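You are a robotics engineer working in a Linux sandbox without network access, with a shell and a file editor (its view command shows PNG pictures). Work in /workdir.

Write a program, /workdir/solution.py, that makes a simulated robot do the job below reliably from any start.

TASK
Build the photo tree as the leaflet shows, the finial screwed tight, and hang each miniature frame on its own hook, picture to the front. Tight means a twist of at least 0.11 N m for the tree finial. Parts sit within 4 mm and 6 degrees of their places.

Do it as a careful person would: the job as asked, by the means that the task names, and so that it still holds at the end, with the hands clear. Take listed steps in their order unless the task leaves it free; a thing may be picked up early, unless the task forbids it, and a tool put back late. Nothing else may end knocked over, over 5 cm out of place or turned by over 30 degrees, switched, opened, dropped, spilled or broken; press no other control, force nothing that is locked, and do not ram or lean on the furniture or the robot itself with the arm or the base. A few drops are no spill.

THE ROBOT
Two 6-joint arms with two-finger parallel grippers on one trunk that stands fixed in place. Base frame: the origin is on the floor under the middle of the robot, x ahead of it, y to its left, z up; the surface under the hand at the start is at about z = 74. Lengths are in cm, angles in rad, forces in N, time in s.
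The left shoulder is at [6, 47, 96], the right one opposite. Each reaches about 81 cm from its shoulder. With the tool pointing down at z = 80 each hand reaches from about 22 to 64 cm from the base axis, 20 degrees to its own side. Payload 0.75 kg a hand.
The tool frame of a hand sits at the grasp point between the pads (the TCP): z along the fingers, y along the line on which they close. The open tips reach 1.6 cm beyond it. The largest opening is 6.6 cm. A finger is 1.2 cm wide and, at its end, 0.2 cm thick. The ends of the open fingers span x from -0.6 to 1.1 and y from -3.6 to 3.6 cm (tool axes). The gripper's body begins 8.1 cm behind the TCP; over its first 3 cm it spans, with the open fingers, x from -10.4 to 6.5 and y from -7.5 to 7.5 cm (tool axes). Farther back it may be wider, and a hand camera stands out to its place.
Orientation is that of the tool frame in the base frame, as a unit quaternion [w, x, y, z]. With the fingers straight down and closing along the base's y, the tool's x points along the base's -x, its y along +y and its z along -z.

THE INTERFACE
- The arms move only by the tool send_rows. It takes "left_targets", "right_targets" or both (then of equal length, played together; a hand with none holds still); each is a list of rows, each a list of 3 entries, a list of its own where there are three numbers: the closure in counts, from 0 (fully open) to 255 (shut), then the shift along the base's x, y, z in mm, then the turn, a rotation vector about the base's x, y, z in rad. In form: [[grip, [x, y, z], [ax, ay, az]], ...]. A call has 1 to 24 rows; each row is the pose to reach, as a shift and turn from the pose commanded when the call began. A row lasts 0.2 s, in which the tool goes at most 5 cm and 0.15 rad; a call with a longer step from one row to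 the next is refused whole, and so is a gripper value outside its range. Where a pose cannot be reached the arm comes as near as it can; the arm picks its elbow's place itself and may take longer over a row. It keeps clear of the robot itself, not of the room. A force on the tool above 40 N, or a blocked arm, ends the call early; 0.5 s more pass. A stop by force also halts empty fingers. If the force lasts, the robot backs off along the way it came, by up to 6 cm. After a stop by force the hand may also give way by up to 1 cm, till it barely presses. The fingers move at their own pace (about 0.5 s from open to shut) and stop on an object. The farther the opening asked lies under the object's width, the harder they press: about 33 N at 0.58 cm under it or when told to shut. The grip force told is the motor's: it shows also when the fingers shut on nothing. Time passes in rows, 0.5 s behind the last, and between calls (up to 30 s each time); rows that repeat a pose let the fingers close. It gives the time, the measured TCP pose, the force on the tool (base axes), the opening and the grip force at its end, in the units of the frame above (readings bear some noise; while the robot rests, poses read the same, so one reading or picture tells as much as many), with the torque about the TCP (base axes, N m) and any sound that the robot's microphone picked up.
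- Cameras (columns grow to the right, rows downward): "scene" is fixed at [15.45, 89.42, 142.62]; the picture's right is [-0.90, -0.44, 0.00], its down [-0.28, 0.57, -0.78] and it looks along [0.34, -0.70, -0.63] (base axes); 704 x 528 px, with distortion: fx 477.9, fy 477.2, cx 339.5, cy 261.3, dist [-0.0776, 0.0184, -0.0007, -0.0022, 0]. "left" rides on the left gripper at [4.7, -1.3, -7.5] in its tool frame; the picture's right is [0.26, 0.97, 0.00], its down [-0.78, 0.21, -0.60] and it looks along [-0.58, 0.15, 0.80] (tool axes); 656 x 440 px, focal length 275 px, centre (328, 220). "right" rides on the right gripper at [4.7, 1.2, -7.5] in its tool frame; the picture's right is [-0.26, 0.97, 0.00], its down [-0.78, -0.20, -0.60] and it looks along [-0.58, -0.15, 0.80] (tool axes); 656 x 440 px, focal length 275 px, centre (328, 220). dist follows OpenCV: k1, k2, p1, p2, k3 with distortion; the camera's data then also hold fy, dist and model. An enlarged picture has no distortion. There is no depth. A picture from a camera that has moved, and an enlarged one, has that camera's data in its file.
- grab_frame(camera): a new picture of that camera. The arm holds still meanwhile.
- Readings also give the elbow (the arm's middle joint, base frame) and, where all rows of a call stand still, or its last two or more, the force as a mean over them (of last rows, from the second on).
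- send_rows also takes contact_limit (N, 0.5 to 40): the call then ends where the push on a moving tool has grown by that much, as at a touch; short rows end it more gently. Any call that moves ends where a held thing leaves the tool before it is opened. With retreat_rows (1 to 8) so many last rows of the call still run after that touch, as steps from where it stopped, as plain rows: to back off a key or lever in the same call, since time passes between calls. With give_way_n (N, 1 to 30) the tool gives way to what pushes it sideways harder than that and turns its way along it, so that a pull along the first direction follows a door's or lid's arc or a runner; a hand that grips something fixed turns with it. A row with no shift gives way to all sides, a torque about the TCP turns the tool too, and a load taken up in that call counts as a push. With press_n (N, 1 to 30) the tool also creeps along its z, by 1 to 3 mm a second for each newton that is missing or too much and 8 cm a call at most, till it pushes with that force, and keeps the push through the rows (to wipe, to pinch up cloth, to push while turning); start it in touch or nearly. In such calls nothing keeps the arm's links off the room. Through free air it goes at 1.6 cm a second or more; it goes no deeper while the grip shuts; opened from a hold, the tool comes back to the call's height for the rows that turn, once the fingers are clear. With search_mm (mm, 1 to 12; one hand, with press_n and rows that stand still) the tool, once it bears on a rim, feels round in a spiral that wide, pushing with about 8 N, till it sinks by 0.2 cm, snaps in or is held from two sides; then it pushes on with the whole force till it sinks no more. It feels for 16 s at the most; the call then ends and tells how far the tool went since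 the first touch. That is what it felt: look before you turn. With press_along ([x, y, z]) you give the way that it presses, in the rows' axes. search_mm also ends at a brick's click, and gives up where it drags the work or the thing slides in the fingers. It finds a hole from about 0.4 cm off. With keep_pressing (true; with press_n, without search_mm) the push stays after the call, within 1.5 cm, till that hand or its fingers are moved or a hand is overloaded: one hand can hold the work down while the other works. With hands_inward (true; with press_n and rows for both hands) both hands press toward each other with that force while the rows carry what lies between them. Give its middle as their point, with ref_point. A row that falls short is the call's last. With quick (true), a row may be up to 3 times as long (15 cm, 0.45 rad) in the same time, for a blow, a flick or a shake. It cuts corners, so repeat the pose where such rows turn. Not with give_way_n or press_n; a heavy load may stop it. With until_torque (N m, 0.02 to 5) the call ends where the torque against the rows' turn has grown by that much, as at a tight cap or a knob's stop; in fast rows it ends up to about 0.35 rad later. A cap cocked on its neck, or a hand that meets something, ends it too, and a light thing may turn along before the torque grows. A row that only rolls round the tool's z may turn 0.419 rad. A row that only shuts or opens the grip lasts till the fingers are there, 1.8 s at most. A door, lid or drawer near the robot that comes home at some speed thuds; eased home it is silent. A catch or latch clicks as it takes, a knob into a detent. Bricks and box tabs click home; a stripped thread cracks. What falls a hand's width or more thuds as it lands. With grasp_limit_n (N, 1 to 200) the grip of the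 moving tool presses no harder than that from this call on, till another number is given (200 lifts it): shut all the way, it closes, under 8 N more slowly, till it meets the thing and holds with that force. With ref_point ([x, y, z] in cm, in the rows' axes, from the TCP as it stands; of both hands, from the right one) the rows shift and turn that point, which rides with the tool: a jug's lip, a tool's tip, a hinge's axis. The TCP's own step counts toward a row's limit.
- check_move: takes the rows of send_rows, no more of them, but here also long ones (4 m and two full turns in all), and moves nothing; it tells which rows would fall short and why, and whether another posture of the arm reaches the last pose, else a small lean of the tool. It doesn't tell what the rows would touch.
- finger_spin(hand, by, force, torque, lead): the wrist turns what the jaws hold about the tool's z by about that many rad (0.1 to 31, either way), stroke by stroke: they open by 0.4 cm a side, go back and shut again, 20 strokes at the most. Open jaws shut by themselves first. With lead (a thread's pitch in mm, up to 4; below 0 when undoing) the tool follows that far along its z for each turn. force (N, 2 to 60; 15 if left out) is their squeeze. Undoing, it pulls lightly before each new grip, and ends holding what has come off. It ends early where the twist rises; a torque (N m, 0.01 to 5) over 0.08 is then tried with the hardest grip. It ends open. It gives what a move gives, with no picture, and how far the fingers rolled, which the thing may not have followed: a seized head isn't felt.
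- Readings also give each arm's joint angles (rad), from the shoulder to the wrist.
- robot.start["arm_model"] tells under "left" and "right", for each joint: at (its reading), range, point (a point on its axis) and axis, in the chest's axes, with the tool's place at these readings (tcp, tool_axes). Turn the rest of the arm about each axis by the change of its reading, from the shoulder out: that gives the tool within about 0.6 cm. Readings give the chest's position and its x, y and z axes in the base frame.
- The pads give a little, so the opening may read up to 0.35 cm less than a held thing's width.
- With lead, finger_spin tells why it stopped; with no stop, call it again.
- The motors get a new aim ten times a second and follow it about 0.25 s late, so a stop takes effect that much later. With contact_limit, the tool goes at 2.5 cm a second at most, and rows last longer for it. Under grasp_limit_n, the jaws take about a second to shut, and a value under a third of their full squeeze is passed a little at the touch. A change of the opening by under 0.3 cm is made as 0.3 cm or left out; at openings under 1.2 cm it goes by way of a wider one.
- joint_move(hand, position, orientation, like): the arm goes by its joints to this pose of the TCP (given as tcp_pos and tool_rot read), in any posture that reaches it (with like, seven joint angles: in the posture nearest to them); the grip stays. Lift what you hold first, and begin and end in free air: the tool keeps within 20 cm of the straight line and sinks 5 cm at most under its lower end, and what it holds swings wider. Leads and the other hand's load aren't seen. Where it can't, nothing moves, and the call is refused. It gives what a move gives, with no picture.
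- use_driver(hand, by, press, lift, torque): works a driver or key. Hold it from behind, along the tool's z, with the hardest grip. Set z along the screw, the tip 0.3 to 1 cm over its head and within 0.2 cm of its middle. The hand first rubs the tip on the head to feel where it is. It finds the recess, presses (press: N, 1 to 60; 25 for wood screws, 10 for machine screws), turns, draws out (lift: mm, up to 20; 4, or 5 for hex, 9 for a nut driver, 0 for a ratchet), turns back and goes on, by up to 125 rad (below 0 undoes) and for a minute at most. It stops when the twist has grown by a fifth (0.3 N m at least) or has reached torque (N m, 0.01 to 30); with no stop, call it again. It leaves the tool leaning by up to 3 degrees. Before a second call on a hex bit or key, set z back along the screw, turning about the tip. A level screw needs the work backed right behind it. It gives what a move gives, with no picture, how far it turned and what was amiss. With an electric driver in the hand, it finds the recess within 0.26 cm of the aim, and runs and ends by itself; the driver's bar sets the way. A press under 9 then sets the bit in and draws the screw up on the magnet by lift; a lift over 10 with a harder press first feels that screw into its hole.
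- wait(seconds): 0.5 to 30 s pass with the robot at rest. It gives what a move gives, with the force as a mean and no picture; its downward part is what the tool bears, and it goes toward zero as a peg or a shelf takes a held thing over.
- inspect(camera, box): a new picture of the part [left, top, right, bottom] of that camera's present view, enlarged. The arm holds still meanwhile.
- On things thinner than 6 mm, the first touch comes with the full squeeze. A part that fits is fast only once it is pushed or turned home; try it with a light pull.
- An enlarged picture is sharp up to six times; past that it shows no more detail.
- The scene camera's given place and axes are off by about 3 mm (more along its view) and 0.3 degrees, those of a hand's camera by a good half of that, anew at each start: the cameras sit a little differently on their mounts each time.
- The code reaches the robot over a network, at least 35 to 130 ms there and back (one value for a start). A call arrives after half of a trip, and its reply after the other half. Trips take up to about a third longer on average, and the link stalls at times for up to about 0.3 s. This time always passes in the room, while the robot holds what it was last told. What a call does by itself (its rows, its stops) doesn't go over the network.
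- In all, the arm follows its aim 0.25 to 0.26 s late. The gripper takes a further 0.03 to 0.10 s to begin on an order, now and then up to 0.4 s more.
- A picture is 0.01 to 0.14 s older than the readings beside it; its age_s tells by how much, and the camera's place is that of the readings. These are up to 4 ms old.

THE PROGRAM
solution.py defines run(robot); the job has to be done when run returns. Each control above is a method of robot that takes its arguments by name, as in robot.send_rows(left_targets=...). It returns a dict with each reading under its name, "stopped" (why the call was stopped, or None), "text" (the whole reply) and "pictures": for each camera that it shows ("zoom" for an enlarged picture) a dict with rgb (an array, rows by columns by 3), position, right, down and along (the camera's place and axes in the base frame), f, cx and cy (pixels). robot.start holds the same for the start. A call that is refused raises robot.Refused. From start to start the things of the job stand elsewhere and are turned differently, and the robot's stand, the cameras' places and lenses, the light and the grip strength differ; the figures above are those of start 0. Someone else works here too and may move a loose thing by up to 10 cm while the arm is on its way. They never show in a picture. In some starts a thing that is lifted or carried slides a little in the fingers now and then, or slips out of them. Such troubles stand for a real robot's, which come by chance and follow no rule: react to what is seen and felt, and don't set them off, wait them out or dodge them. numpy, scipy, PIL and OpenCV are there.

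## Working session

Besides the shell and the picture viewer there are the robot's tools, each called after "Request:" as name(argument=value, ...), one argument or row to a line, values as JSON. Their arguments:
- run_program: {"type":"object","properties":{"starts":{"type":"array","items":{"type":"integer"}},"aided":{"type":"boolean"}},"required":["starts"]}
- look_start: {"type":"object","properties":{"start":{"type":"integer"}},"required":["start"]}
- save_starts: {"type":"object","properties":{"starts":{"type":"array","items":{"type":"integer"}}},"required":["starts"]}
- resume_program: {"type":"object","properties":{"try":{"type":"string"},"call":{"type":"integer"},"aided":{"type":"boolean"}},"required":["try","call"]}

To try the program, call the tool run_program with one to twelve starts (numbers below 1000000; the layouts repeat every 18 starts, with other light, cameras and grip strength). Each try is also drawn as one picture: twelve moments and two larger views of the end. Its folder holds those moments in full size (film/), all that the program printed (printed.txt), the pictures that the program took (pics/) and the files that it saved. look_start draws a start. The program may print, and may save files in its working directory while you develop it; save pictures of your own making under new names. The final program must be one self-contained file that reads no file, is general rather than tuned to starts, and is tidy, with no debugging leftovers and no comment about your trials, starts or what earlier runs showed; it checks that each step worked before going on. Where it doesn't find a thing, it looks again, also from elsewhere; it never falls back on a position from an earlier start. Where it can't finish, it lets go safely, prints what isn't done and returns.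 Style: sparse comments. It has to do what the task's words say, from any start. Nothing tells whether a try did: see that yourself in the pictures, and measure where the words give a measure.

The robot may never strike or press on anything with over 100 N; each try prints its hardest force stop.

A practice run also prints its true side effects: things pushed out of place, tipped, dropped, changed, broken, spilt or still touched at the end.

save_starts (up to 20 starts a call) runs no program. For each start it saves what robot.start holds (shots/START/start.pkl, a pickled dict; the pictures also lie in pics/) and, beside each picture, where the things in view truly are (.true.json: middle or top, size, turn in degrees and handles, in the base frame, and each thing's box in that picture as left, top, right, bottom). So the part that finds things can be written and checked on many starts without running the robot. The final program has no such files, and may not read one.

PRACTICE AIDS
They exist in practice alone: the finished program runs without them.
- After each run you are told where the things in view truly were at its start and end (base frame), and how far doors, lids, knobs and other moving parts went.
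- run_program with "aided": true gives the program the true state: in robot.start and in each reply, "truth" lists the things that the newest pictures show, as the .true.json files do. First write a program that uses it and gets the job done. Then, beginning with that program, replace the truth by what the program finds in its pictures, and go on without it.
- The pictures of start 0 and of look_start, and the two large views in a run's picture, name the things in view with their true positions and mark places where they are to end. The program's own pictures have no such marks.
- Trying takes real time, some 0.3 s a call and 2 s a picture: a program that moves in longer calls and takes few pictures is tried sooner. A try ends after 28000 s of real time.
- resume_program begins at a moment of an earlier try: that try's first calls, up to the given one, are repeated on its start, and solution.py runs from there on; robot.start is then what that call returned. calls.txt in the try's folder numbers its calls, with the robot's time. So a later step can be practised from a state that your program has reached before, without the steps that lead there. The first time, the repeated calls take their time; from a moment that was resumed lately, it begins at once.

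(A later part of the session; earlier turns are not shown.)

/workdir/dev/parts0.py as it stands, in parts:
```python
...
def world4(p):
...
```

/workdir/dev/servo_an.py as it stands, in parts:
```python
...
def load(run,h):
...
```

```bash
cd /workdir; ls; ls dev src runs; cat src/a_geom.py; cat src/b_models.py
```

```text
dev
pics
runs
shots
solution.py
src
start0
dev:
calib_an.py
common.py
e1.py
e2.py
e3.py
e4.py
kin0.py
lib0.py
mont.py
parts0.py
pnp.py
servo_an.py
vis0.py
world4.pkl

runs:
002_start1
003_start1
004_start4
005_start4
007_start22
007_start4
008_start4

src:
a_geom.py
b_models.py
"""Builds the photo tree with two soft arms, guided by fitting part models to camera edges."""
import itertools

import cv2
import numpy as np
from scipy.spatial import ConvexHull
from scipy.spatial.transform import Rotation

# Lengths are in cm. Poses are 4x4 matrices. A part's own axes: x right, y back, z up.
TABLE = 74.0
X, Y, Z = np.eye(3)
DEG = np.pi / 180


class Trouble(Exception):
    """A step did not work."""


# ---------------------------------------------------------------- geometry

def rot(v):
    return cv2.Rodrigues(np.asarray(v, float))[0]


def rotvec(R):
    return Rotation.from_matrix(R[:3, :3]).as_rotvec()


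def pose(p=(0, 0, 0), R=None):
    T = np.eye(4)
    T[:3, 3] = p
    if R is not None:
        T[:3, :3] = R[:3, :3]
    return T


def shift(x=0.0, y=0.0, z=0.0):
    return pose((x, y, z))


def turn(axis, degrees):
    return pose(R=rot(np.asarray(axis) * degrees * DEG))


def inv(T):
    return pose(-T[:3, :3].T @ T[:3, 3], T[:3, :3].T)


def apply(T, P):
    return np.asarray(P, float) @ T[:3, :3].T + T[:3, 3]


def unit(v):
    return v / (np.linalg.norm(v, axis=-1, keepdims=True) + 1e-12)


def gap(A, B):
    """Shift and turn, in base axes, that lead from pose B to pose A."""
    return np.r_[A[:3, 3] - B[:3, 3], rotvec(A[:3, :3] @ B[:3, :3].T)]


def nudged(T, d):
    return pose(T[:3, 3] + d[:3], rot(d[3:]) @ T[:3, :3])


def skew(v):
    return np.array([[0, -v[2], v[1]], [v[2], 0, -v[0]], [-v[1], v[0], 0]])


def yaw_of(T):
    return np.arctan2(T[1, 0], T[0, 0]) / DEG


def tilt_of(T):
    return np.arccos(np.clip(T[2, 2], -1, 1)) / DEG


def wrap(degrees, period=360.0):
    return (degrees + period / 2) % period - period / 2


def levelled(T):
    return pose(T[:3, 3]) @ turn(Z, yaw_of(T))


# ---------------------------------------------------------------- shapes

class Solid:
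    """A convex piece. Edges of faces whose normal is in `seams` are joints, not outlines."""

    def __init__(self, points, stuff, seams=(), creases=True, drawn=True):
        hull = ConvexHull(points)
        self.points, self.stuff = hull.points[hull.vertices], stuff
        self.planes = hull.equations[np.unique(hull.equations.round(4), axis=0, return_index=True)[1]]
        self.edges = []
        normals = hull.equations[:, :3]
        for i, k in itertools.product(range(len(normals) if drawn else 0), range(3)):
            j = hull.neighbors[i, k]
            bend = normals[i] @ normals[j]
            if j > i and bend < 0.9999 and all(max(normals[i] @ s, normals[j] @ s) < 0.999 for s in seams):
                a, b = hull.points[np.delete(hull.simplices[i], k)]
                self.edges.append(np.r_[a, b, normals[i], normals[j], creases and bend < 0.85])


def box(size, centre, stuff, **kw):
    return Solid(np.array(list(itertools.product((-0.5, 0.5), repeat=3))) * size + centre, stuff, **kw)


def rod(a, b, ra, rb, stuff, n=12, ends=(False, False), **kw):
    a, b = np.array(a, float), np.array(b, float)
    axis = unit(b - a)
    u = unit(np.cross(axis, Y if abs(axis[1]) < 0.9 else X))
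    t = (np.arange(n) + 0.5) * 2 * np.pi / n
    ring = np.outer(np.cos(t), u) + np.outer(np.sin(t), np.cross(axis, u))
    seams = [s for s, shown in zip((-axis, axis), ends) if not shown]
    return Solid(np.vstack([a + ra * ring, b + rb * ring]), stuff, seams, **kw)


def drum(z0, z1, r0, r1, stuff, n=32, ends=(True, True), **kw):
    return rod(Z * z0, Z * z1, r0, r1, stuff, n, ends, **kw)


def outline(corners, normal):
    """Edges drawn on a face, such as the rim of a hole."""
    corners = np.array(corners, float)
    return [np.r_[a, b, normal, normal, 1] for a, b in zip(corners, np.roll(corners, -1, 0))]


def rectangle(w, d, centre, normal=Z):
    u, v = (X, Y) if abs(normal[2]) else (X, Z)
    return outline([centre + u * i * w / 2 + v * j * d / 2 for i, j in ((1, 1), (-1, 1), (-1, -1), (1, -1))], normal)


class Model:
    def __init__(self, solids, marks=()):
        self.solids = solids
        edges = [e for s in solids for e in s.edges] + list(marks)
        self.stuff = np.array([s.stuff for s in solids for _ in s.edges] + [""] * len(marks))
        E = np.array(edges).reshape(-1, 13)
        self.a, self.b, self.n1, self.n2, self.crease = E[:, :3], E[:, 3:6], E[:, 6:9], E[:, 9:12], E[:, 12] > 0
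        self.points = np.vstack([s.points for s in solids])
        self.centre = (self.points.min(0) + self.points.max(0)) / 2
        self.radius = np.linalg.norm(self.points - self.centre, axis=1).max()
        self.planes = np.vstack([s.planes for s in solids])
        self.first = np.cumsum([0] + [len(s.planes) for s in solids[:-1]])

    def hides(self, eye, P, grow=0.0, skin=0.03):
        """Which points lie behind or in the model, as seen from the eye (all in the model's axes)."""
        ray = unit(P - eye)
        near = np.linalg.norm(np.cross(self.centre - eye, ray), axis=1) < self.radius + 2 * grow
        hidden = np.zeros(len(P), bool)
        if near.any():
            N = self.planes[:, :3]
            start = N @ eye + self.planes[:, 3] - grow + 0.012
            rate = ray[near] @ N.T
            t = -start / np.where(abs(rate) < 1e-9, 1e-9, rate)
            enter = np.maximum.reduceat(np.where(rate <= -1e-9, t, 0), self.first, 1)
            leave = np.minimum.reduceat(np.where(rate > -1e-9, t, 1e9), self.first, 1)
            reach = np.linalg.norm(P[near] - eye, axis=1)[:, None] - skin
            hidden[near] = (enter < np.minimum(leave, reach)).any(1)
        return hidden

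    def depth(self, P):
        """Roughly how far points lie outside the model (negative inside)."""
        return np.maximum.reduceat(P @ self.planes[:, :3].T + self.planes[:, 3], self.first, 1).min(1)
```

```bash
cd /workdir; cat dev/vis0.py; cat dev/parts0.py; cat dev/kin0.py; cat dev/common.py
```

```text
# offline version of the fitter, with shape parameters
import sys; sys.path.insert(0,'/workdir/dev')
from common import *
exec(open('/workdir/src/a_geom.py').read()); exec(open('/workdir/src/b_models.py').read())
class Node:
    def __init__(s,T,model=None,name=''): s.T=T.copy(); s.T0=T.copy(); s.model=model; s.name=name; s.sig=None
class Pic:
    def __init__(s,c,eye):
        s.eye=eye; s.f=c['f']; s.c=np.array([c['cx'],c['cy']])-0.5; s.rgb=c['rgb']; s.size=np.array(s.rgb.shape[1::-1])
        I=cv2.GaussianBlur(s.rgb.astype(np.float32),(0,0),0.8)
        s.img=I@np.array([[1/3,1/3,1/3],[.8,-.8,0],[.4,.4,-.8]],np.float32).T
        s.cam=c['cam']; s.raw=c; s.mask=None
    def project(s,P):
        Q=apply(inv(s.eye.T),P); z=np.maximum(Q[...,2],1e-3)
        return Q[...,:2]/z[...,None]*s.f+s.c,z
def campose(c):
    R=np.array([c['right'],c['down'],c['along']]).T; u,_,v=np.linalg.svd(R); return pose(c['position'],u@v)
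def samples(pic,b,others,step=6):
    m=b.model; e=apply(inv(b.T),pic.eye.T[:3,3])
    f1=((e-m.a)*m.n1).sum(1)>0; f2=((e-m.a)*m.n2).sum(1)>0
    k=np.flatnonzero((f1!=f2)|(f1&f2&m.crease))
    ua,za=pic.project(apply(b.T,m.a[k])); ub,zb=pic.project(apply(b.T,m.b[k]))
    L=np.linalg.norm(m.b[k]-m.a[k],axis=1)
    px=np.where(np.minimum(za,zb)>2,np.linalg.norm(ua-ub,axis=1),np.where(np.maximum(za,zb)>2,L*pic.f/15,0))
    cum=np.cumsum(np.minimum(px,4000)); 
    if len(cum)==0 or cum[-1]<step: return None
    at=np.arange(step/2,cum[-1],step); i=np.searchsorted(cum,at); t=1-(cum[i]-at)/np.minimum(px,4000)[i]; k=k[i]
    P=m.a[k]+t[:,None]*(m.b[k]-m.a[k]); D=unit(m.b[k]-m.a[k]); W=apply(b.T,P)
    u,z=pic.project(W); ok=(z>2)&(u>4).all(1)&(u<pic.size-5).all(1)
    P,D,W,k,u=P[ok],D[ok],W[ok],k[ok],u[ok]
    if not len(P): return None
    ok=np.ones(len(P),bool)
    for o in others:
        Ti=inv(o.T); ok&=~o.model.hides(apply(Ti,pic.eye.T[:3,3]),apply(Ti,W))
    if pic.mask is not None: ok&=~pic.mask[u[:,1].astype(int),u[:,0].astype(int)]
    if ok.sum()<2: return None
    P,D,W,k,u=P[ok],D[ok],W[ok],k[ok],u[ok]
    tg=unit(pic.project(apply(b.T,P+0.01*D))[0]-u); n=tg[:,::-1]*[1,-1]
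    return dict(P=P,D=D,k=k,u=u,n=n,sil=(f1!=f2)[k],pic=pic,b=b,z=pic.project(W)[1])
def measure(S,reach):
    pic=S['pic']; o=np.arange(-reach-1,reach+2,dtype=np.float32); n=S['n']; tg=n[:,::-1]*[1,-1]
    prof=0
    for a in (-2,0,2):
        M=((S['u']+a*tg)[:,None]+o[None,:,None]*n[:,None]).astype(np.float32)
        prof=prof+cv2.remap(pic.img,M[...,0],M[...,1],cv2.INTER_LINEAR,borderMode=cv2.BORDER_REPLICATE)/3
    g=np.linalg.norm(prof[:,2:]-prof[:,:-2],axis=2)/2
    l,c,r=g[:,:-2],g[:,1:-1],g[:,2:]
    S['w']=np.where((c>=l)&(c>r),c*c/(c*c+2.0**2),0)*(c>0.7)
    S['off']=o[2:-2]+np.clip(0.5*(l-r)/np.minimum(l-2*c+r,-1e-6),-.5,.5)
def finger_mask(pic):
    I=cv2.GaussianBlur(pic.rgb,(0,0),2).astype(float)
    return I
def overlay(pic,bodies,sc=1,col=None):
    im=bright(pic.rgb); 
    if sc!=1: im=cv2.resize(im,None,fx=sc,fy=sc,interpolation=cv2.INTER_CUBIC)
    for b in bodies:
        S=samples(pic,b,bodies,step=4/sc)
        if S is None: continue
        for u in S['u']:
            v=np.round((u+.5)*sc-.5).astype(int); im[v[1],v[0]]=(255,0,255)
    return im
def solve(pics,bodies,sched,params=None,build=None,free=(),verbose=False,step=6,minsig=0.6):
    nodes=list({id(p.eye):p.eye for p in pics if p.eye.sig is not None}.values())+[b for b in bodies if b.sig is not None]
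    ix={id(n):6*i for i,n in enumerate(nodes)}; N=6*len(nodes)+len(free)
    for cm in sched:
        SS=[]
        pert={}
        for j,nm in enumerate(free):
            pp=dict(params); pp[nm]+=0.01
            for b in bodies:
                if getattr(b,'kind',None) and nm[0] in b.keys: 
                    if (b.kind,j) not in pert: pert[b.kind,j]=build(b.kind,pp)
        for p in pics:
            for b in bodies:
                S=samples(p,b,bodies,step)
                if S is None: continue
                S['reach']=int(np.clip(cm*p.f/np.median(S['z']),3,40)); measure(S,S['reach']+1); SS.append(S)
                S['dP']={}
                for j in range(len(free)):
                    m=pert.get((getattr(b,'kind',None),j))
                    if m is None: continue
                    ks,first,iv=np.unique(S['k'],return_index=True,return_inverse=True)
                    m0=b.model; d=np.minimum(np.linalg.norm(m0.a[ks][:,None]-m.a,axis=2)+np.linalg.norm(m0.b[ks][:,None]-m.b,axis=2),np.linalg.norm(m0.a[ks][:,None]-m.b,axis=2)+np.linalg.norm(m0.b[ks][:,None]-m.a,axis=2))
                    kk=d.argmin(1)[iv]; D=unit(m.b[kk]-m.a[kk]); v=m.a[kk]-S['P']; v-=D*(v*D).sum(1)[:,None]
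                    v[d.min(1)[iv]>0.1]=0
                    S['dP'][j]=v/0.01
        dpar=np.zeros(len(free))
        for it in range(4):
            H=np.zeros((N,N)); gv=np.zeros(N); st=[]
            for S in SS:
                p,b=S['pic'],S['b']; P=S['P']+sum(v*dpar[j] for j,v in S['dP'].items()); W=apply(b.T,P); u,z=p.project(W)
                r=S['off']-((u-S['u'])*S['n']).sum(1)[:,None]; sg=max(S['reach']*0.6*0.75**it,1.0)
                w=S['w']*np.exp(-0.5*(r/sg)**2); i=w.argmax(1); a=np.arange(len(i)); r=r[a,i]; w=w[a,i]
                S['r']=r;S['wt']=w
                gc=np.c_[S['n']*p.f,-((u-p.c)*S['n']).sum(1)]/z[:,None]; gw=gc@p.eye.T[:3,:3].T
                cols=[];Js=[]
                if id(b) in ix: cols+=list(range(ix[id(b)],ix[id(b)]+6)); Js.append(np.c_[gw,np.cross(W-b.T[:3,3],gw)])
                if id(p.eye) in ix: cols+=list(range(ix[id(p.eye)],ix[id(p.eye)]+6)); Js.append(-np.c_[gw,np.cross(W-p.eye.T[:3,3],gw)])
                for j,v in S['dP'].items(): cols.append(6*len(nodes)+j); Js.append(((v@b.T[:3,:3].T)*gw).sum(1)[:,None])
                if not cols: continue
                J=np.hstack(Js); ww=w/(max(minsig,sg*0.7)**2*4); H[np.ix_(cols,cols)]+=J.T@(J*ww[:,None]); gv[cols]+=J.T@(ww*r)
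            for n in nodes:
                k=ix[id(n)]; I=np.diag(1/np.array(n.sig,float)**2); H[k:k+6,k:k+6]+=I; gv[k:k+6]+=I@gap(n.T0,n.T)
            for j in range(len(free)): H[6*len(nodes)+j,6*len(nodes)+j]+=1/0.1**2
            d=np.linalg.solve(H,gv)
            for n in nodes: n.T=nudged(n.T,d[ix[id(n)]:ix[id(n)]+6])
            dpar+=d[6*len(nodes):]
        if len(free):
            for j,nm in enumerate(free): params[nm]+=dpar[j]
            ms={}
            for b in bodies:
                if getattr(b,'kind',None):
                    if b.kind not in ms: ms[b.kind]=build(b.kind,params)
                    b.model=ms[b.kind]
    C=np.linalg.inv(H)
    for n in nodes: n.cov=C[ix[id(n)]:ix[id(n)]+6,ix[id(n)]:ix[id(n)]+6]
    return SS,np.sqrt(np.diag(C))[6*len(nodes):]
def rotsearch(pic,bodies,span=7,stepd=0.7):
    gx=cv2.Sobel(pic.img,cv2.CV_32F,1,0)/8; gy=cv2.Sobel(pic.img,cv2.CV_32F,0,1)/8
    maps=[]
    for k in range(8):
        a=k*np.pi/8; g=np.linalg.norm(gx*np.cos(a)+gy*np.sin(a),axis=2); t=np.linalg.norm(-gx*np.sin(a)+gy*np.cos(a),axis=2)
        g=np.maximum(g-2*t,0); g=g*g/(g*g+9)
        if pic.mask is not None: g[pic.mask]=0
        maps.append(cv2.GaussianBlur(cv2.dilate(g.astype(np.float32),np.ones((5,5))),(0,0),1.5))
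    maps=np.array(maps)
    SS=[S for S in (samples(pic,b,bodies,5) for b in bodies) if S]
    if not SS: return 0
    W=np.vstack([apply(S['b'].T,S['P']) for S in SS]); n=np.vstack([S['n'] for S in SS]); k=np.round(np.arctan2(n[:,1],n[:,0])/(np.pi/8)).astype(int)%8
    Q=apply(inv(pic.eye.T),W); a=np.arange(-span,span+.01,stepd)*DEG
    best=(-1,None)
    for x in a:
        V=np.array(list(itertools.product([x],a,a))); R=Rotation.from_rotvec(V).as_matrix(); q=Q@R
        u=np.round(q[...,:2]/q[...,2:]*pic.f+pic.c).astype(int); ok=(u>=0).all(2)&(u<pic.size).all(2); u=np.clip(u,0,pic.size-1)
        sc=(maps[k,u[...,1],u[...,0]]*ok).mean(1); i=sc.argmax()
        if sc[i]>best[0]: best=(sc[i],R[i])
    pic.eye.T=pic.eye.T@pose(R=best[1]); return best[0]
from vis0 import *
PAR=dict(f_r=6.83,f_h=2.0,f_b=0.15,f_t=0.45,f_c=0.15,f_cz=0.2,f_sy=-4.2,f_sw=6.1,f_sd=0.5,f_top=3.6,
 t_r0=1.05,t_r1=0.92,t_r2=1.03,t_zw=3.8,t_h=6.5,t_t=0.45,t_c=0.15,t_cz=0.2,t_top=9.1,t_zs=7.4,t_sr=0.3,t_stop=8.5,
 h_w=2.0,h_h=1.2,h_hole=0.98,h_z=1.2,h_seat=1.4,
 b_r0=0.3,b_r1=0.25,b_hr=0.16,b_hz=0,b_hy=-2.2,b_hz1=0,b_ty=-2.8,b_tz=0.7,
 p_w=6.0,p_d=0.4,p_h=2.8,m_w=5.2,m_d=1.0,m_h=6.0,m_x0=0.9,m_x1=1.15,m_z1=7.1,m_z2=7.9,m_r=0.11,m_b=0.55,
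 n_r=1.3,n_r0=0.8,n_z0=1.2,n_z1=2.1,n_r2=0.8,n_h=3.0)
for c,L in (('L',14.2),('M',9.7),('S',5.25)):
    for k,(fr,z) in enumerate(((0.33,0.65),(0.72,1.9),(1,2.3))): PAR[f'{c}_x{k}']=1+(L-1)*fr; PAR[f'{c}_z{k}']=z
    PAR[f'{c}_hx']=L
def tenon(z0,z1,t,c,cz):
    sq=np.array([(1,1),(-1,1),(-1,-1),(1,-1)])
    return Solid(np.vstack([np.c_[sq*r,np.full(4,z)] for r,z in ((t,z0),(t,z1-cz),(t-c,z1))]),'brass')
def build(kind,p):
    if kind=='foot':
        return Model([drum(0,p['f_h']-p['f_b'],p['f_r'],p['f_r'],'marble',72,(True,False)),drum(p['f_h']-p['f_b'],p['f_h'],p['f_r'],p['f_r']-p['f_b'],'marble',72,(False,True),creases=False),
            tenon(p['f_h'],p['f_top'],p['f_t'],p['f_c'],p['f_cz'])],rectangle(p['f_sw'],p['f_sd'],np.array([0,p['f_sy'],p['f_h']])))
    if kind in('plain','threaded'):
        s=[drum(0,p['t_za'],p['t_r0'],p['t_ra'],'trunk',32,(True,False)),drum(p['t_za'],p['t_zw'],p['t_ra'],p['t_r1'],'trunk',32,(False,False)),drum(p['t_zw'],p['t_h'],p['t_r1'],p['t_r2'],'trunk',32,(False,True))]
        if kind=='plain': s.append(tenon(p['t_h'],p['t_top'],p['t_t'],p['t_c'],p['t_cz']))
        else: s+=[tenon(p['t_h'],p['t_zs'],p['t_t'],p['t_c'],p['t_cz']),drum(p['t_zs'],p['t_stop'],p['t_sr'],p['t_sr'],'steel',16,(False,True))]
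        return Model(s)
    if kind in 'LMS':
        s=[box([p['h_w'],p['h_d'],p['h_h']],[0,0,p['h_h']/2],'iron')]
        for sg in(-1,1):
            pts=[[sg*0.9,0,p['h_h']/2]]+[[sg*p[f'{kind}_x{k}'],0,p[f'{kind}_z{k}']] for k in range(3)]
            r=np.linspace(p['b_r0'],p['b_r1'],4)
            s+=[rod(pts[k],pts[k+1],r[k],r[k+1],'iron',ends=(False,k==2)) for k in range(3)]
            z=p[f'{kind}_z2']; x=sg*p[f'{kind}_hx']
            h=[[x,0,z+p['b_hz']],[x,p['b_hy'],z+p['b_hz1']],[x,p['b_ty'],z+p['b_tz']]]
            s+=[rod(h[k],h[k+1],p['b_hr'],p['b_hr'],'brass',ends=(False,k==1)) for k in range(2)]
        return Model(s,rectangle(p['h_hole'],p['h_hole'],Z*p['h_h']))
    if kind=='holder': return Model([box([p['o_w'],p['o_d'],p['o_h']],[0,0,p['o_h']/2],'wood')],rectangle(p['o_iw'],p['o_id'],Z*p['o_h']))
    if kind=='pholder': return Model([box([p['q_w'],p['q_d'],p['q_h']],[0,0,p['q_h']/2],'wood')],rectangle(p['q_iw'],p['q_id'],Z*p['q_h']))
    if kind=='seat': return Model([box([p['s_w'],p['s_w'],1.2],[0,0,-.6],'wood')])
    if kind=='plate': return Model([box([p['p_w'],p['p_d'],p['p_h']],[0,0,p['p_h']/2],'brass')])
    if kind=='frame':
        s=[box([p['m_w'],p['m_d'],p['m_h']],[0,0,p['m_h']/2],'frame')]
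        for sg in(-1,1):
            h=[[sg*p['m_x0'],0,p['m_h']],[sg*p['m_x1'],0,p['m_z1']],[0,0,p['m_z2']]]
            s+=[rod(h[k],h[k+1],p['m_r'],p['m_r'],'brass',8) for k in range(2)]
        return Model(s,rectangle(p['m_w']-2*p['m_b'],p['m_h']-2*p['m_b'],np.array([0,-p['m_d']/2,p['m_h']/2]),-Y))
    if kind=='finial':
        return Model([drum(0,p['n_z0'],p['n_r0'],p['n_r0'],'brass',16,(True,False)),drum(p['n_z0'],p['n_za'],p['n_r0'],p['n_r'],'brass',16,(False,False)),drum(p['n_za'],p['n_z1'],p['n_r'],p['n_r'],'brass',16),drum(p['n_z1'],p['n_h'],p['n_r'],p['n_r2'],'brass',16,(False,True))])
KEYS=dict(foot='f',plain='t',threaded='t',L='hbL',M='hbM',S='hbS',plate='p',frame='m',finial='n',holder='o',pholder='q',seat='s')
def at(x,y,z,yaw): return shift(x,y,z)@turn(Z,yaw)
def world4(p):
    B=at(40.2,27.9,74,-96); M=at(41.1,-40,74,-86); out=[]
    def add(kind,T,sig,model=None):
        b=Node(T,model or build(kind,p),kind); b.sig=sig; out.append(b)
        if model is None: b.kind=kind; b.keys=KEYS[kind]
    flat=[.1,.1,.002,1e-4,1e-4,.02]
    add('bb',B,flat,Model([box([25,31,.6],[0,0,.3],'wood')]))
    add('mb',M,flat,Model([box([25,24,.6],[0,0,.3],'wood')]))
    add('foot',at(45,-8,74,-90),[.02,.02,.002,1e-4,1e-4,.002])
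    for k,y in zip(('threaded','plain','plain'),(-3.4,3.6,10.6)): add(k,B@shift(9.5,y,.6),flat)
    for k,x,y in zip('LMS',(-10,-4,2),(0,4,8.5)): add(k,B@shift(x,y,1.8)@turn(Z,90),[.1,.1,.002,.01,.01,.03])
    add('finial',at(27.7,21.8,74.6,52),flat)
    add('plate',at(33.6,-40.5,74.6,-86),flat)
    for x,y in ((42.1,-39.9),(50,-31),(42.7,-48.2),(50.6,-39.3),(51.1,-47.6),(41.5,-31.6)): add('frame',at(x,y,74.6,-86),flat)
    return out
def pics_of(run):
    P=[e[1] for e in loadlog(run) if e[0]=='pic']; out=[]; eye=None; key=None
    for c in P:
        k=(c['cam'],)+tuple(np.round(c['position'],0)) if c['cam']=='scene' else None
        if eye is None or 'dist' in c or c['f']<300 or c['cam']!=eye.name: eye=Node(campose(c),name=c['cam']); eye.sig=[1,1,1,.1,.1,.1] if c['cam']!='scene' else [.3,.3,.3,.005,.005,.005]; eye.read=c['read']
        out.append(Pic(c,eye))
    return out
def toolT(r,h):
    q=r[h+'_tool_rot']; return pose(r[h+'_tcp_pos'],Rotation.from_quat(q[1:]+q[:1]).as_matrix())
WEDGE=np.array([[.81,0,1.65],[-.17,0,1.62],[.81,.19,1.65],[-.17,.19,1.62],[2.3,.52,-4],[-2.6,.67,-5],[1.92,2.72,-4],[-2.6,3.0,-5]])
BULGE=np.array([[x,y,z] for x,z in ((2.0,-3.9),(2.7,-4.3),(3.0,-5.0),(2.8,-5.7),(2.0,-8.1),(-3.6,-8.1),(-3.0,-4.6)) for y in (.6,2.9)])
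def add_mask(p):
    if p.cam=='scene': return
    r=p.raw['read']; w=r[p.cam+'_grip_width']; Mi=inv(campose(p.raw))@toolT(r,p.cam); m=np.zeros(p.rgb.shape[:2],np.uint8)
    for s in(1,-1):
        for V in(WEDGE,BULGE):
            V=(V+[0,w/2,0])*[1,s,1]; V=(V[:,None]+0.22*np.vstack([np.eye(3),-np.eye(3)])).reshape(-1,3)
            Q=apply(Mi,V); u=Q[:,:2]/np.maximum(Q[:,2:],0.3)*p.f+p.c
            cv2.fillConvexPoly(m,cv2.convexHull(np.round(u).astype(np.int32)),1)
    p.mask=m>0
import numpy as np, pickle
from scipy.spatial.transform import Rotation as Rot
from scipy.optimize import least_squares
np.set_printoptions(precision=3, suppress=True, linewidth=200)
def qmat(q): return Rot.from_quat([q[1],q[2],q[3],q[0]]).as_matrix()
def rv(v): return Rot.from_rotvec(v).as_matrix()
def logr(R): return Rot.from_matrix(R).as_rotvec()
IDX=[0,1,3,4,5,6]
def zero_model(m):
    at=np.array(m['at'])[IDX]; P=np.array(m['point'])[IDX]; A=np.array(m['axis'])[IDX]; A/=np.linalg.norm(A,axis=1)[:,None]
    tcp=np.array(m['tcp']); Rt=np.array(m['tool_axes']).T
    P=P.copy();A=A.copy()
    for i in range(6):
        R=rv(-at[i]*A[i]); o=P[i].copy()
        P[i+1:]=(P[i+1:]-o)@R.T+o; A[i+1:]=A[i+1:]@R.T; tcp=R@(tcp-o)+o; Rt=R@Rt
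    return P,A,tcp,Rt
if __name__=='__main__':
    for s in (0,1,4):
        d=pickle.load(open(f'shots/{s}/start.pkl','rb'))
        for h in ('left','right'):
            P,A,t,R=zero_model(d['arm_model'][h])
            if s==0: print(h);print(np.hstack([P,A]));print(t);print(R)
            else: print(P[2],P[4],t)
class Kin:
    def __init__(s,h):
        sg=1 if h=='left' else -1; y=47*sg
        s.P=np.array([[6,y,96],[6,y,96],[11.955,y,126],[11.955,y,146],[11.955,y,156],[11.955,y,166]],float)
        s.A=np.array([[0,0,-sg],[0,1,0],[0,1,0],[0,0,-sg],[0,1,0],[0,0,-sg]],float)
        s.tcp=np.array([11.955,y,175.97])
    def fk(s,q):
        R=np.eye(3);t=np.zeros(3);P=[];A=[]
        for i in range(6):
            a=R@s.A[i]; p=R@s.P[i]+t; P.append(p);A.append(a)
            Q=rv(a*q[i]); R=Q@R; t=Q@(t-p)+p
        p=R@s.tcp+t; P=np.array(P);A=np.array(A)
        J=np.vstack([np.cross(A,p-P).T,A.T])
        return p,R,J,P,A
    def ik(s,p,R,q):
        q=np.array(q,float)
        for _ in range(30):
            p0,R0,J,_,_=s.fk(q); e=np.r_[p-p0,logr(R@R0.T)]
            q+=np.linalg.solve(J,e)
            if np.abs(e).max()<1e-7: break
        return q
    def read(s,r,h):
        q0=np.array(r[h+'_joint angles'])[IDX]; p=np.array(r[h+'_tcp_pos']);R=qmat(r[h+'_tool_rot'])
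        p0,R0,J,P,A=s.fk(q0); Je=np.zeros((3,6)); Je[:,:2]=np.cross(A[:2],P[2]-P[:2]).T
        M=np.vstack([J[:3]/0.01,J[3:]/0.0006,np.eye(6)/0.0003]); b=np.r_[(p-p0)/0.01,logr(R@R0.T)/0.0006,np.zeros(6)]
        return q0+np.linalg.lstsq(M,b,rcond=None)[0]
import sys,pickle,glob,json,os
import numpy as np
from PIL import Image, ImageDraw
np.set_printoptions(precision=3, suppress=True, linewidth=200)
def source(upto='z'):
    return ''.join(open(f).read() for f in sorted(glob.glob('/workdir/src/*.py')) if os.path.basename(f)[0]<=upto)
def rundir(run): return sorted(glob.glob(f'/workdir/runs/{run}*'))[0]
def loadlog(run): return pickle.load(open(rundir(run)+'/log.pkl','rb'))
def bright(a): return (255*(np.clip(a,0,255)/255.)**0.7).astype(np.uint8)
def sheet(ims,cols=3,sc=1.0,out='/tmp/m.png',labels=None):
    ims=[Image.fromarray(i) for i in ims]
    W=int(max(i.width for i in ims)*sc);H=int(max(i.height for i in ims)*sc)
    m=Image.new('RGB',(W*min(cols,len(ims)),H*((len(ims)+cols-1)//cols)))
    for k,i in enumerate(ims):
        if sc!=1: i=i.resize((int(i.width*sc),int(i.height*sc)),Image.LANCZOS)
        if labels: ImageDraw.Draw(i).text((3,3),str(labels[k]),fill=(255,255,0))
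        m.paste(i,((k%cols)*W,(k//cols)*H))
    m.save(out)
```

```bash
cd /workdir; cat dev/lib0.py; cat dev/e4.py; cat dev/calib_an.py; cat dev/servo_an.py; python3 -c "
import pickle
w=pickle.load(open('dev/world4.pkl','rb'))
print(type(w)); 
for x in w: print(type(x), x if isinstance(x,dict) else len(x))
"
```

```text
import numpy as np, pickle
from scipy.spatial.transform import Rotation as Rot
np.set_printoptions(precision=3, suppress=True, linewidth=200)
def qmat(q): return Rot.from_quat([q[1],q[2],q[3],q[0]]).as_matrix()
def rv(v): return Rot.from_rotvec(v).as_matrix()
def logr(R): return Rot.from_matrix(R).as_rotvec()
DOWN=np.diag([-1.,1,-1])
def ori(yaw=0,pitch=0,roll=0):
    # pitch>0: fingers lean forward
    return rv([0,0,np.radians(yaw)])@rv([0,-np.radians(pitch),0])@rv([np.radians(roll),0,0])@DOWN
class Rig:
    def __init__(s,robot):
        s.r=robot; s.last=robot.start; s.grip={'left':0,'right':0}; s.log=[]; s.n=0
    def pose(s,h): return np.array(s.last[h+'_tcp_pos']),qmat(s.last[h+'_tool_rot'])
    def rows(s,h,rows,**k):
        r=s.r.send_rows(**{h+'_targets':rows},**k); s.last=r
        s.log.append(('rows',h,rows,k,{a:b for a,b in r.items() if a not in('pictures',)}))
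        if r['stopped']: print('STOP',r['stopped'])
        return r
    def rel(s,h,d,w=(0,0,0),step=3.0,astep=0.12,hold=1,**k):
        d=np.array(d,float);w=np.array(w,float)
        n=max(1,int(np.ceil(max(np.linalg.norm(d)/step,np.linalg.norm(w)/astep))))
        parts=int(np.ceil(n/22)); n=int(np.ceil(n/parts))
        for _ in range(parts):
            rows=[[s.grip[h],list(d*10*(i+1)/n/parts),list(w*(i+1)/n/parts)] for i in range(n)]
            r=s.rows(h,rows+[rows[-1]]*hold,**k)
        return r
    def go(s,h,p,R,it=2,**k):
        for i in range(it):
            p0,R0=s.pose(h)
            s.rel(h,np.array(p)-p0,logr(R@R0.T),**k)
        p0,R0=s.pose(h)
        print('go',h,np.array(p),'err',p0-p,np.degrees(logr(R0@R.T)))
    def pic(s,cam,box=None):
        if box is None: r=s.r.grab_frame(camera=cam); c=r['pictures'][cam]
        else: r=s.r.inspect(camera=cam,box=[int(b) for b in box]); c=r['pictures']['zoom']
        c=dict(c); c['cam']=cam; c['read']={a:b for a,b in s.last.items() if a not in('pictures',)}; c['truth']=r.get('truth')
        s.log.append(('pic',c)); return c
    def zoom_at(s,cam,c,P,half):
        d=np.array(P)-c['position']; z=d@c['along']
        u=c['cx']+c['f']*(d@c['right'])/z; v=c['cy']+c['f']*(d@c['down'])/z
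        H,W=c['rgb'].shape[:2]
        hw=max(half*c['f']/z,W/12); hh=hw*H/W
        u=np.clip(u,hw,W-hw); v=np.clip(v,hh,H-hh)
        return s.pic(cam,[u-hw,v-hh,u+hw,v+hh])
    def save(s): pickle.dump(s.log,open('log.pkl','wb'))
def tr(robot,name): return [t for t in robot.start['truth'] if t['name']==name]
def run(robot):
    g=Rig(robot); g.log.append(('start',{a:b for a,b in robot.start.items() if a!='pictures'}))
    def go(h,p,R): 
        p0,R0=g.pose(h); g.rel(h,np.array(p)-p0,logr(R@R0.T),hold=2)
    def views(h,p,R,Z):
        go(h,p,R); go(h,p,R); c=g.pic(h)
        for P,hf in Z: g.zoom_at(h,c,P,hf)
    try:
        go('left',[22,40,108],ori(0)); go('right',[22,-40,108],ori(0))
        c=g.pic('scene')
        for P,hf in (([45,-8,76],8),([42,37,77],12),([46,26,77],12),([36,19,78],12),([46,-40,78],12)): g.zoom_at('scene',c,P,hf)
        for gr in (60,120,180,215,255):
            g.grip['left']=g.grip['right']=gr
            for h in('left','right'):
                g.rel(h,[0,0,0],hold=3); c=g.pic(h); g.pic(h,[230,90,430,224])
        g.grip['left']=g.grip['right']=0
        for h in('left','right'):
            g.rel(h,[0,0,0],hold=3); c=g.pic(h); g.pic(h,[170,90,500,311])
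        B=[([41,37.9,77],9),([44.6,31.6,77],7),([48.5,25.1,77],7)]
        T=[([42.8,18.1,79],8),([35.8,18.7,79],8)]
        go('left',[36,25,100],ori(0))
        views('left',[44,32,92],ori(0,-15),B+T)
        views('left',[42,40,88],ori(-90,0),B+T+[([28,38,78],5),([54,35,78],5)])
        views('left',[44,46,84],ori(-90,40),B+T+[([28,38,78],5),([54,35,78],5),([27.7,21.8,76],4)])
        go('left',[40,30,96],ori(-45))
        views('left',[27,30,84],ori(0,20),B+T+[([28,37,78],4),([35,31,78],4)])
        go('left',[36,28,96],ori(0))
        views('left',[46,24,92],ori(80,-10),B+T)
        go('left',[36,34,96],ori(-45))
        views('left',[28,29,80],ori(-90,45),T+[([27.7,21.8,76],3)])
        go('left',[30,34,100],ori(-45))
        go('left',[22,40,108],ori(0))
        Fr=[([42.1,-39.9,79],7),([41.5,-31.6,79],7),([33.6,-40.5,76],5),([42.1,-39.9,81.5],3)]
        views('right',[38,-36,92],ori(0,-5),Fr)
        views('right',[36,-38,84],ori(10,35),Fr)
        go('right',[38,-40,96],ori(40,0))
        views('right',[42,-48,90],ori(70,0),Fr)
        go('right',[38,-30,96],ori(0,0))
        views('right',[42,-27,88],ori(-70,0),Fr)
        go('right',[36,-18,96],ori(0,0))
        Ft=[([45,-8,76],9),([45,-8,76.5],2.5),([41,-8,75.8],4.5)]
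        views('right',[43,-8,86],ori(0,-10),Ft)
        views('right',[38,-12,80],ori(30,40),Ft)
        go('right',[40,-14,90],ori(60,10))
        views('right',[45,-14,82],ori(90,20),Ft)
        go('right',[40,-14,98],ori(0,0))
    finally: g.save()
import sys; sys.path.insert(0,'dev')
from parts0 import *
E,B,par=pickle.load(open('/tmp/s008c.pkl','rb'))
pickle.dump((B,par),open('dev/world4.pkl','wb'))
Wd=world4(par)
for b in list(Wd):
    k={'frame':'holder','plate':'pholder','L':'seat','M':'seat','S':'seat'}.get(b.name)
    if k: Wd.append(Node(b.T,build(k,par),k))
for b,T in zip(Wd,B): b.T=T; b.sig=None
out={}
for run in ('007_start4','007_start22'):
    P=[p for p in pics_of(run) if p.cam!='scene']; res=[]
    for p in P:
        add_mask(p); s=rotsearch(p,Wd); p.eye.sig=[.6,.6,.6,.1,.1,.1]; SS,_=solve([p],Wd,[1,.6,.4,.3,.3],step=3)
        w=np.concatenate([S['wt'] for S in SS])
        res.append((p.cam,p.raw['read'],p.eye.T0,p.eye.T,p.eye.cov,w.mean(),len(w)))
    out[run]=res
pickle.dump(out,open('/tmp/cal.pkl','wb'))
import sys; sys.path.insert(0,'dev')
from kin0 import *
def load(run,h):
    L=pickle.load(open(run+'/log.pkl','rb')); K=Kin(h); st=L[0][1]
    C=np.array(st[h+'_tcp_pos']);CR=qmat(st[h+'_tool_rot']); out=[]
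    for e in L:
        if e[0]=='rows' and e[1]==h:
            C=C+np.array(e[2][-1][1])/10; CR=rv(e[2][-1][2])@CR; r=e[4]
            q=K.read(r,h); qc=K.ik(C,CR,q); p,R,J,P,A=K.fk(q)
            F=np.r_[np.array(r.get(h+'_mean force',r[h+'_wrist_force']))/100,r[h+'_ft_torque']]
            out.append((q,qc,J.T@F,p,C,p-np.array(r[h+'_tcp_pos'])))
    return [np.array(x) for x in zip(*out)]
if __name__=='__main__':
    q,qc,tau,p,C,e=load(sys.argv[1],sys.argv[2])
    print('fk err',np.abs(e).max(0))
    for i in list(range(22))+list(range(22,54))+list(range(54,len(q),3))[:40]: print(i,np.round(q[i],3),np.round((qc[i]-q[i])*1000,1),np.round(tau[i],2),np.round(p[i]-C[i],2))
<class 'tuple'>
<class 'list'> 27
<class 'dict'> {'f_r': np.float64(6.990950545176021), 'f_h': np.float64(2.003173322147983), 'f_b': np.float64(0.13984111526058293), 'f_t': np.float64(0.4506080689248935), 'f_c': np.float64(0.1391531165673855), 'f_cz': np.float64(0.2001299787429429), 'f_sy': np.float64(-4.203023426686222), 'f_sw': np.float64(6.126707331011238), 'f_sd': np.float64(0.4862320404892808), 'f_top': 3.6, 't_r0': np.float64(1.0939096234700167), 't_r1': np.float64(0.977858760820738), 't_r2': np.float64(1.0855571478096286), 't_zw': np.float64(3.8905730912235565), 't_h': np.float64(6.282903727839674), 't_t': np.float64(0.45195086477736895), 't_c': np.float64(0.13737003738843284), 't_cz': np.float64(0.20163163934418957), 't_top': 9.1, 't_zs': np.float64(7.4638887881468134), 't_sr': np.float64(0.2920348194151811), 't_stop': np.float64(8.419326072873787), 'h_w': np.float64(2.1880905734637444), 'h_h': np.float64(1.1859127313045177), 'h_hole': np.float64(0.9759348414874658), 'h_z': 1.2, 'h_seat': 1.4, 'b_r0': np.float64(0.3374087231043785), 'b_r1': np.float64(0.3450302436167672), 'b_hr': np.float64(0.19216445148159658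), 'b_hz': np.float64(-0.0010230872583458495), 'b_hy': np.float64(-2.19789808651737), 'b_hz1': np.float64(-0.0020806244445556728), 'b_ty': np.float64(-2.6066146908371137), 'b_tz': np.float64(0.49876631715144876), 'p_w': 6.0, 'p_d': np.float64(0.3542027311731764), 'p_h': 2.8, 'm_w': 5.2, 'm_d': np.float64(0.9329484435602203), 'm_h': np.float64(5.807010172936804), 'm_x0': np.float64(0.8030465311217977), 'm_x1': np.float64(1.0060731100572449), 'm_z1': np.float64(6.873401769013856), 'm_z2': np.float64(7.847903700330064), 'm_r': 0.12, 'm_b': np.float64(0.5763056479015009), 'n_r': np.float64(1.2910557846387358), 'n_r0': np.float64(0.8033545012612547), 'n_z0': np.float64(1.1105237302025353), 'n_z1': np.float64(2.54194979157479), 'n_r2': np.float64(0.6984457141880787), 'n_h': 3.0, 'L_x0': np.float64(4.108346940410117), 'L_z0': np.float64(0.8230561923355378), 'L_x1': np.float64(11.225391755163775), 'L_z1': np.float64(2.3759179722674038), 'L_x2': np.float64(14.024456297585632), 'L_z2': np.float64(2.624206284190492), 'L_hx': np.float64(14.01483829160834), 'M_x0': np.float64(3.078819392670218), 'M_z0': np.float64(0.8008021907328985), 'M_x1': np.float64(7.7551344120237315), 'M_z1': np.float64(2.3810319895365826), 'M_x2': np.float64(9.508151910610726), 'M_z2': np.float64(2.6149702575160774), 'M_hx': np.float64(9.512427306666437), 'S_x0': np.float64(2.0892836266662016), 'S_z0': np.float64(0.7318232888029366), 'S_x1': np.float64(4.242094166558443), 'S_z1': np.float64(2.378909665611284), 'S_x2': np.float64(5.007531867363309), 'S_z2': np.float64(2.609916172779937), 'S_hx': np.float64(5.005985632130185), 'h_d': np.float64(2.17458404663396), 't_za': np.float64(2.0306850026266003), 't_ra': np.float64(1.0925849459850798), 'n_za': np.float64(1.4918789961471468), 'o_w': np.float64(6.411519409293553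), 'o_d': np.float64(2.201487478794584), 'o_h': np.float64(0.9652127193826132), 'o_iw': np.float64(5.407282532967869), 'o_id': np.float64(1.1212597688434052), 'q_w': np.float64(7.213130633565421), 'q_d': np.float64(1.6078629577227153), 'q_h': np.float64(0.8020419868759142), 'q_iw': np.float64(6.268094249010619), 'q_id': np.float64(0.4336993247736592), 's_w': np.float64(1.553794067648841)}
```

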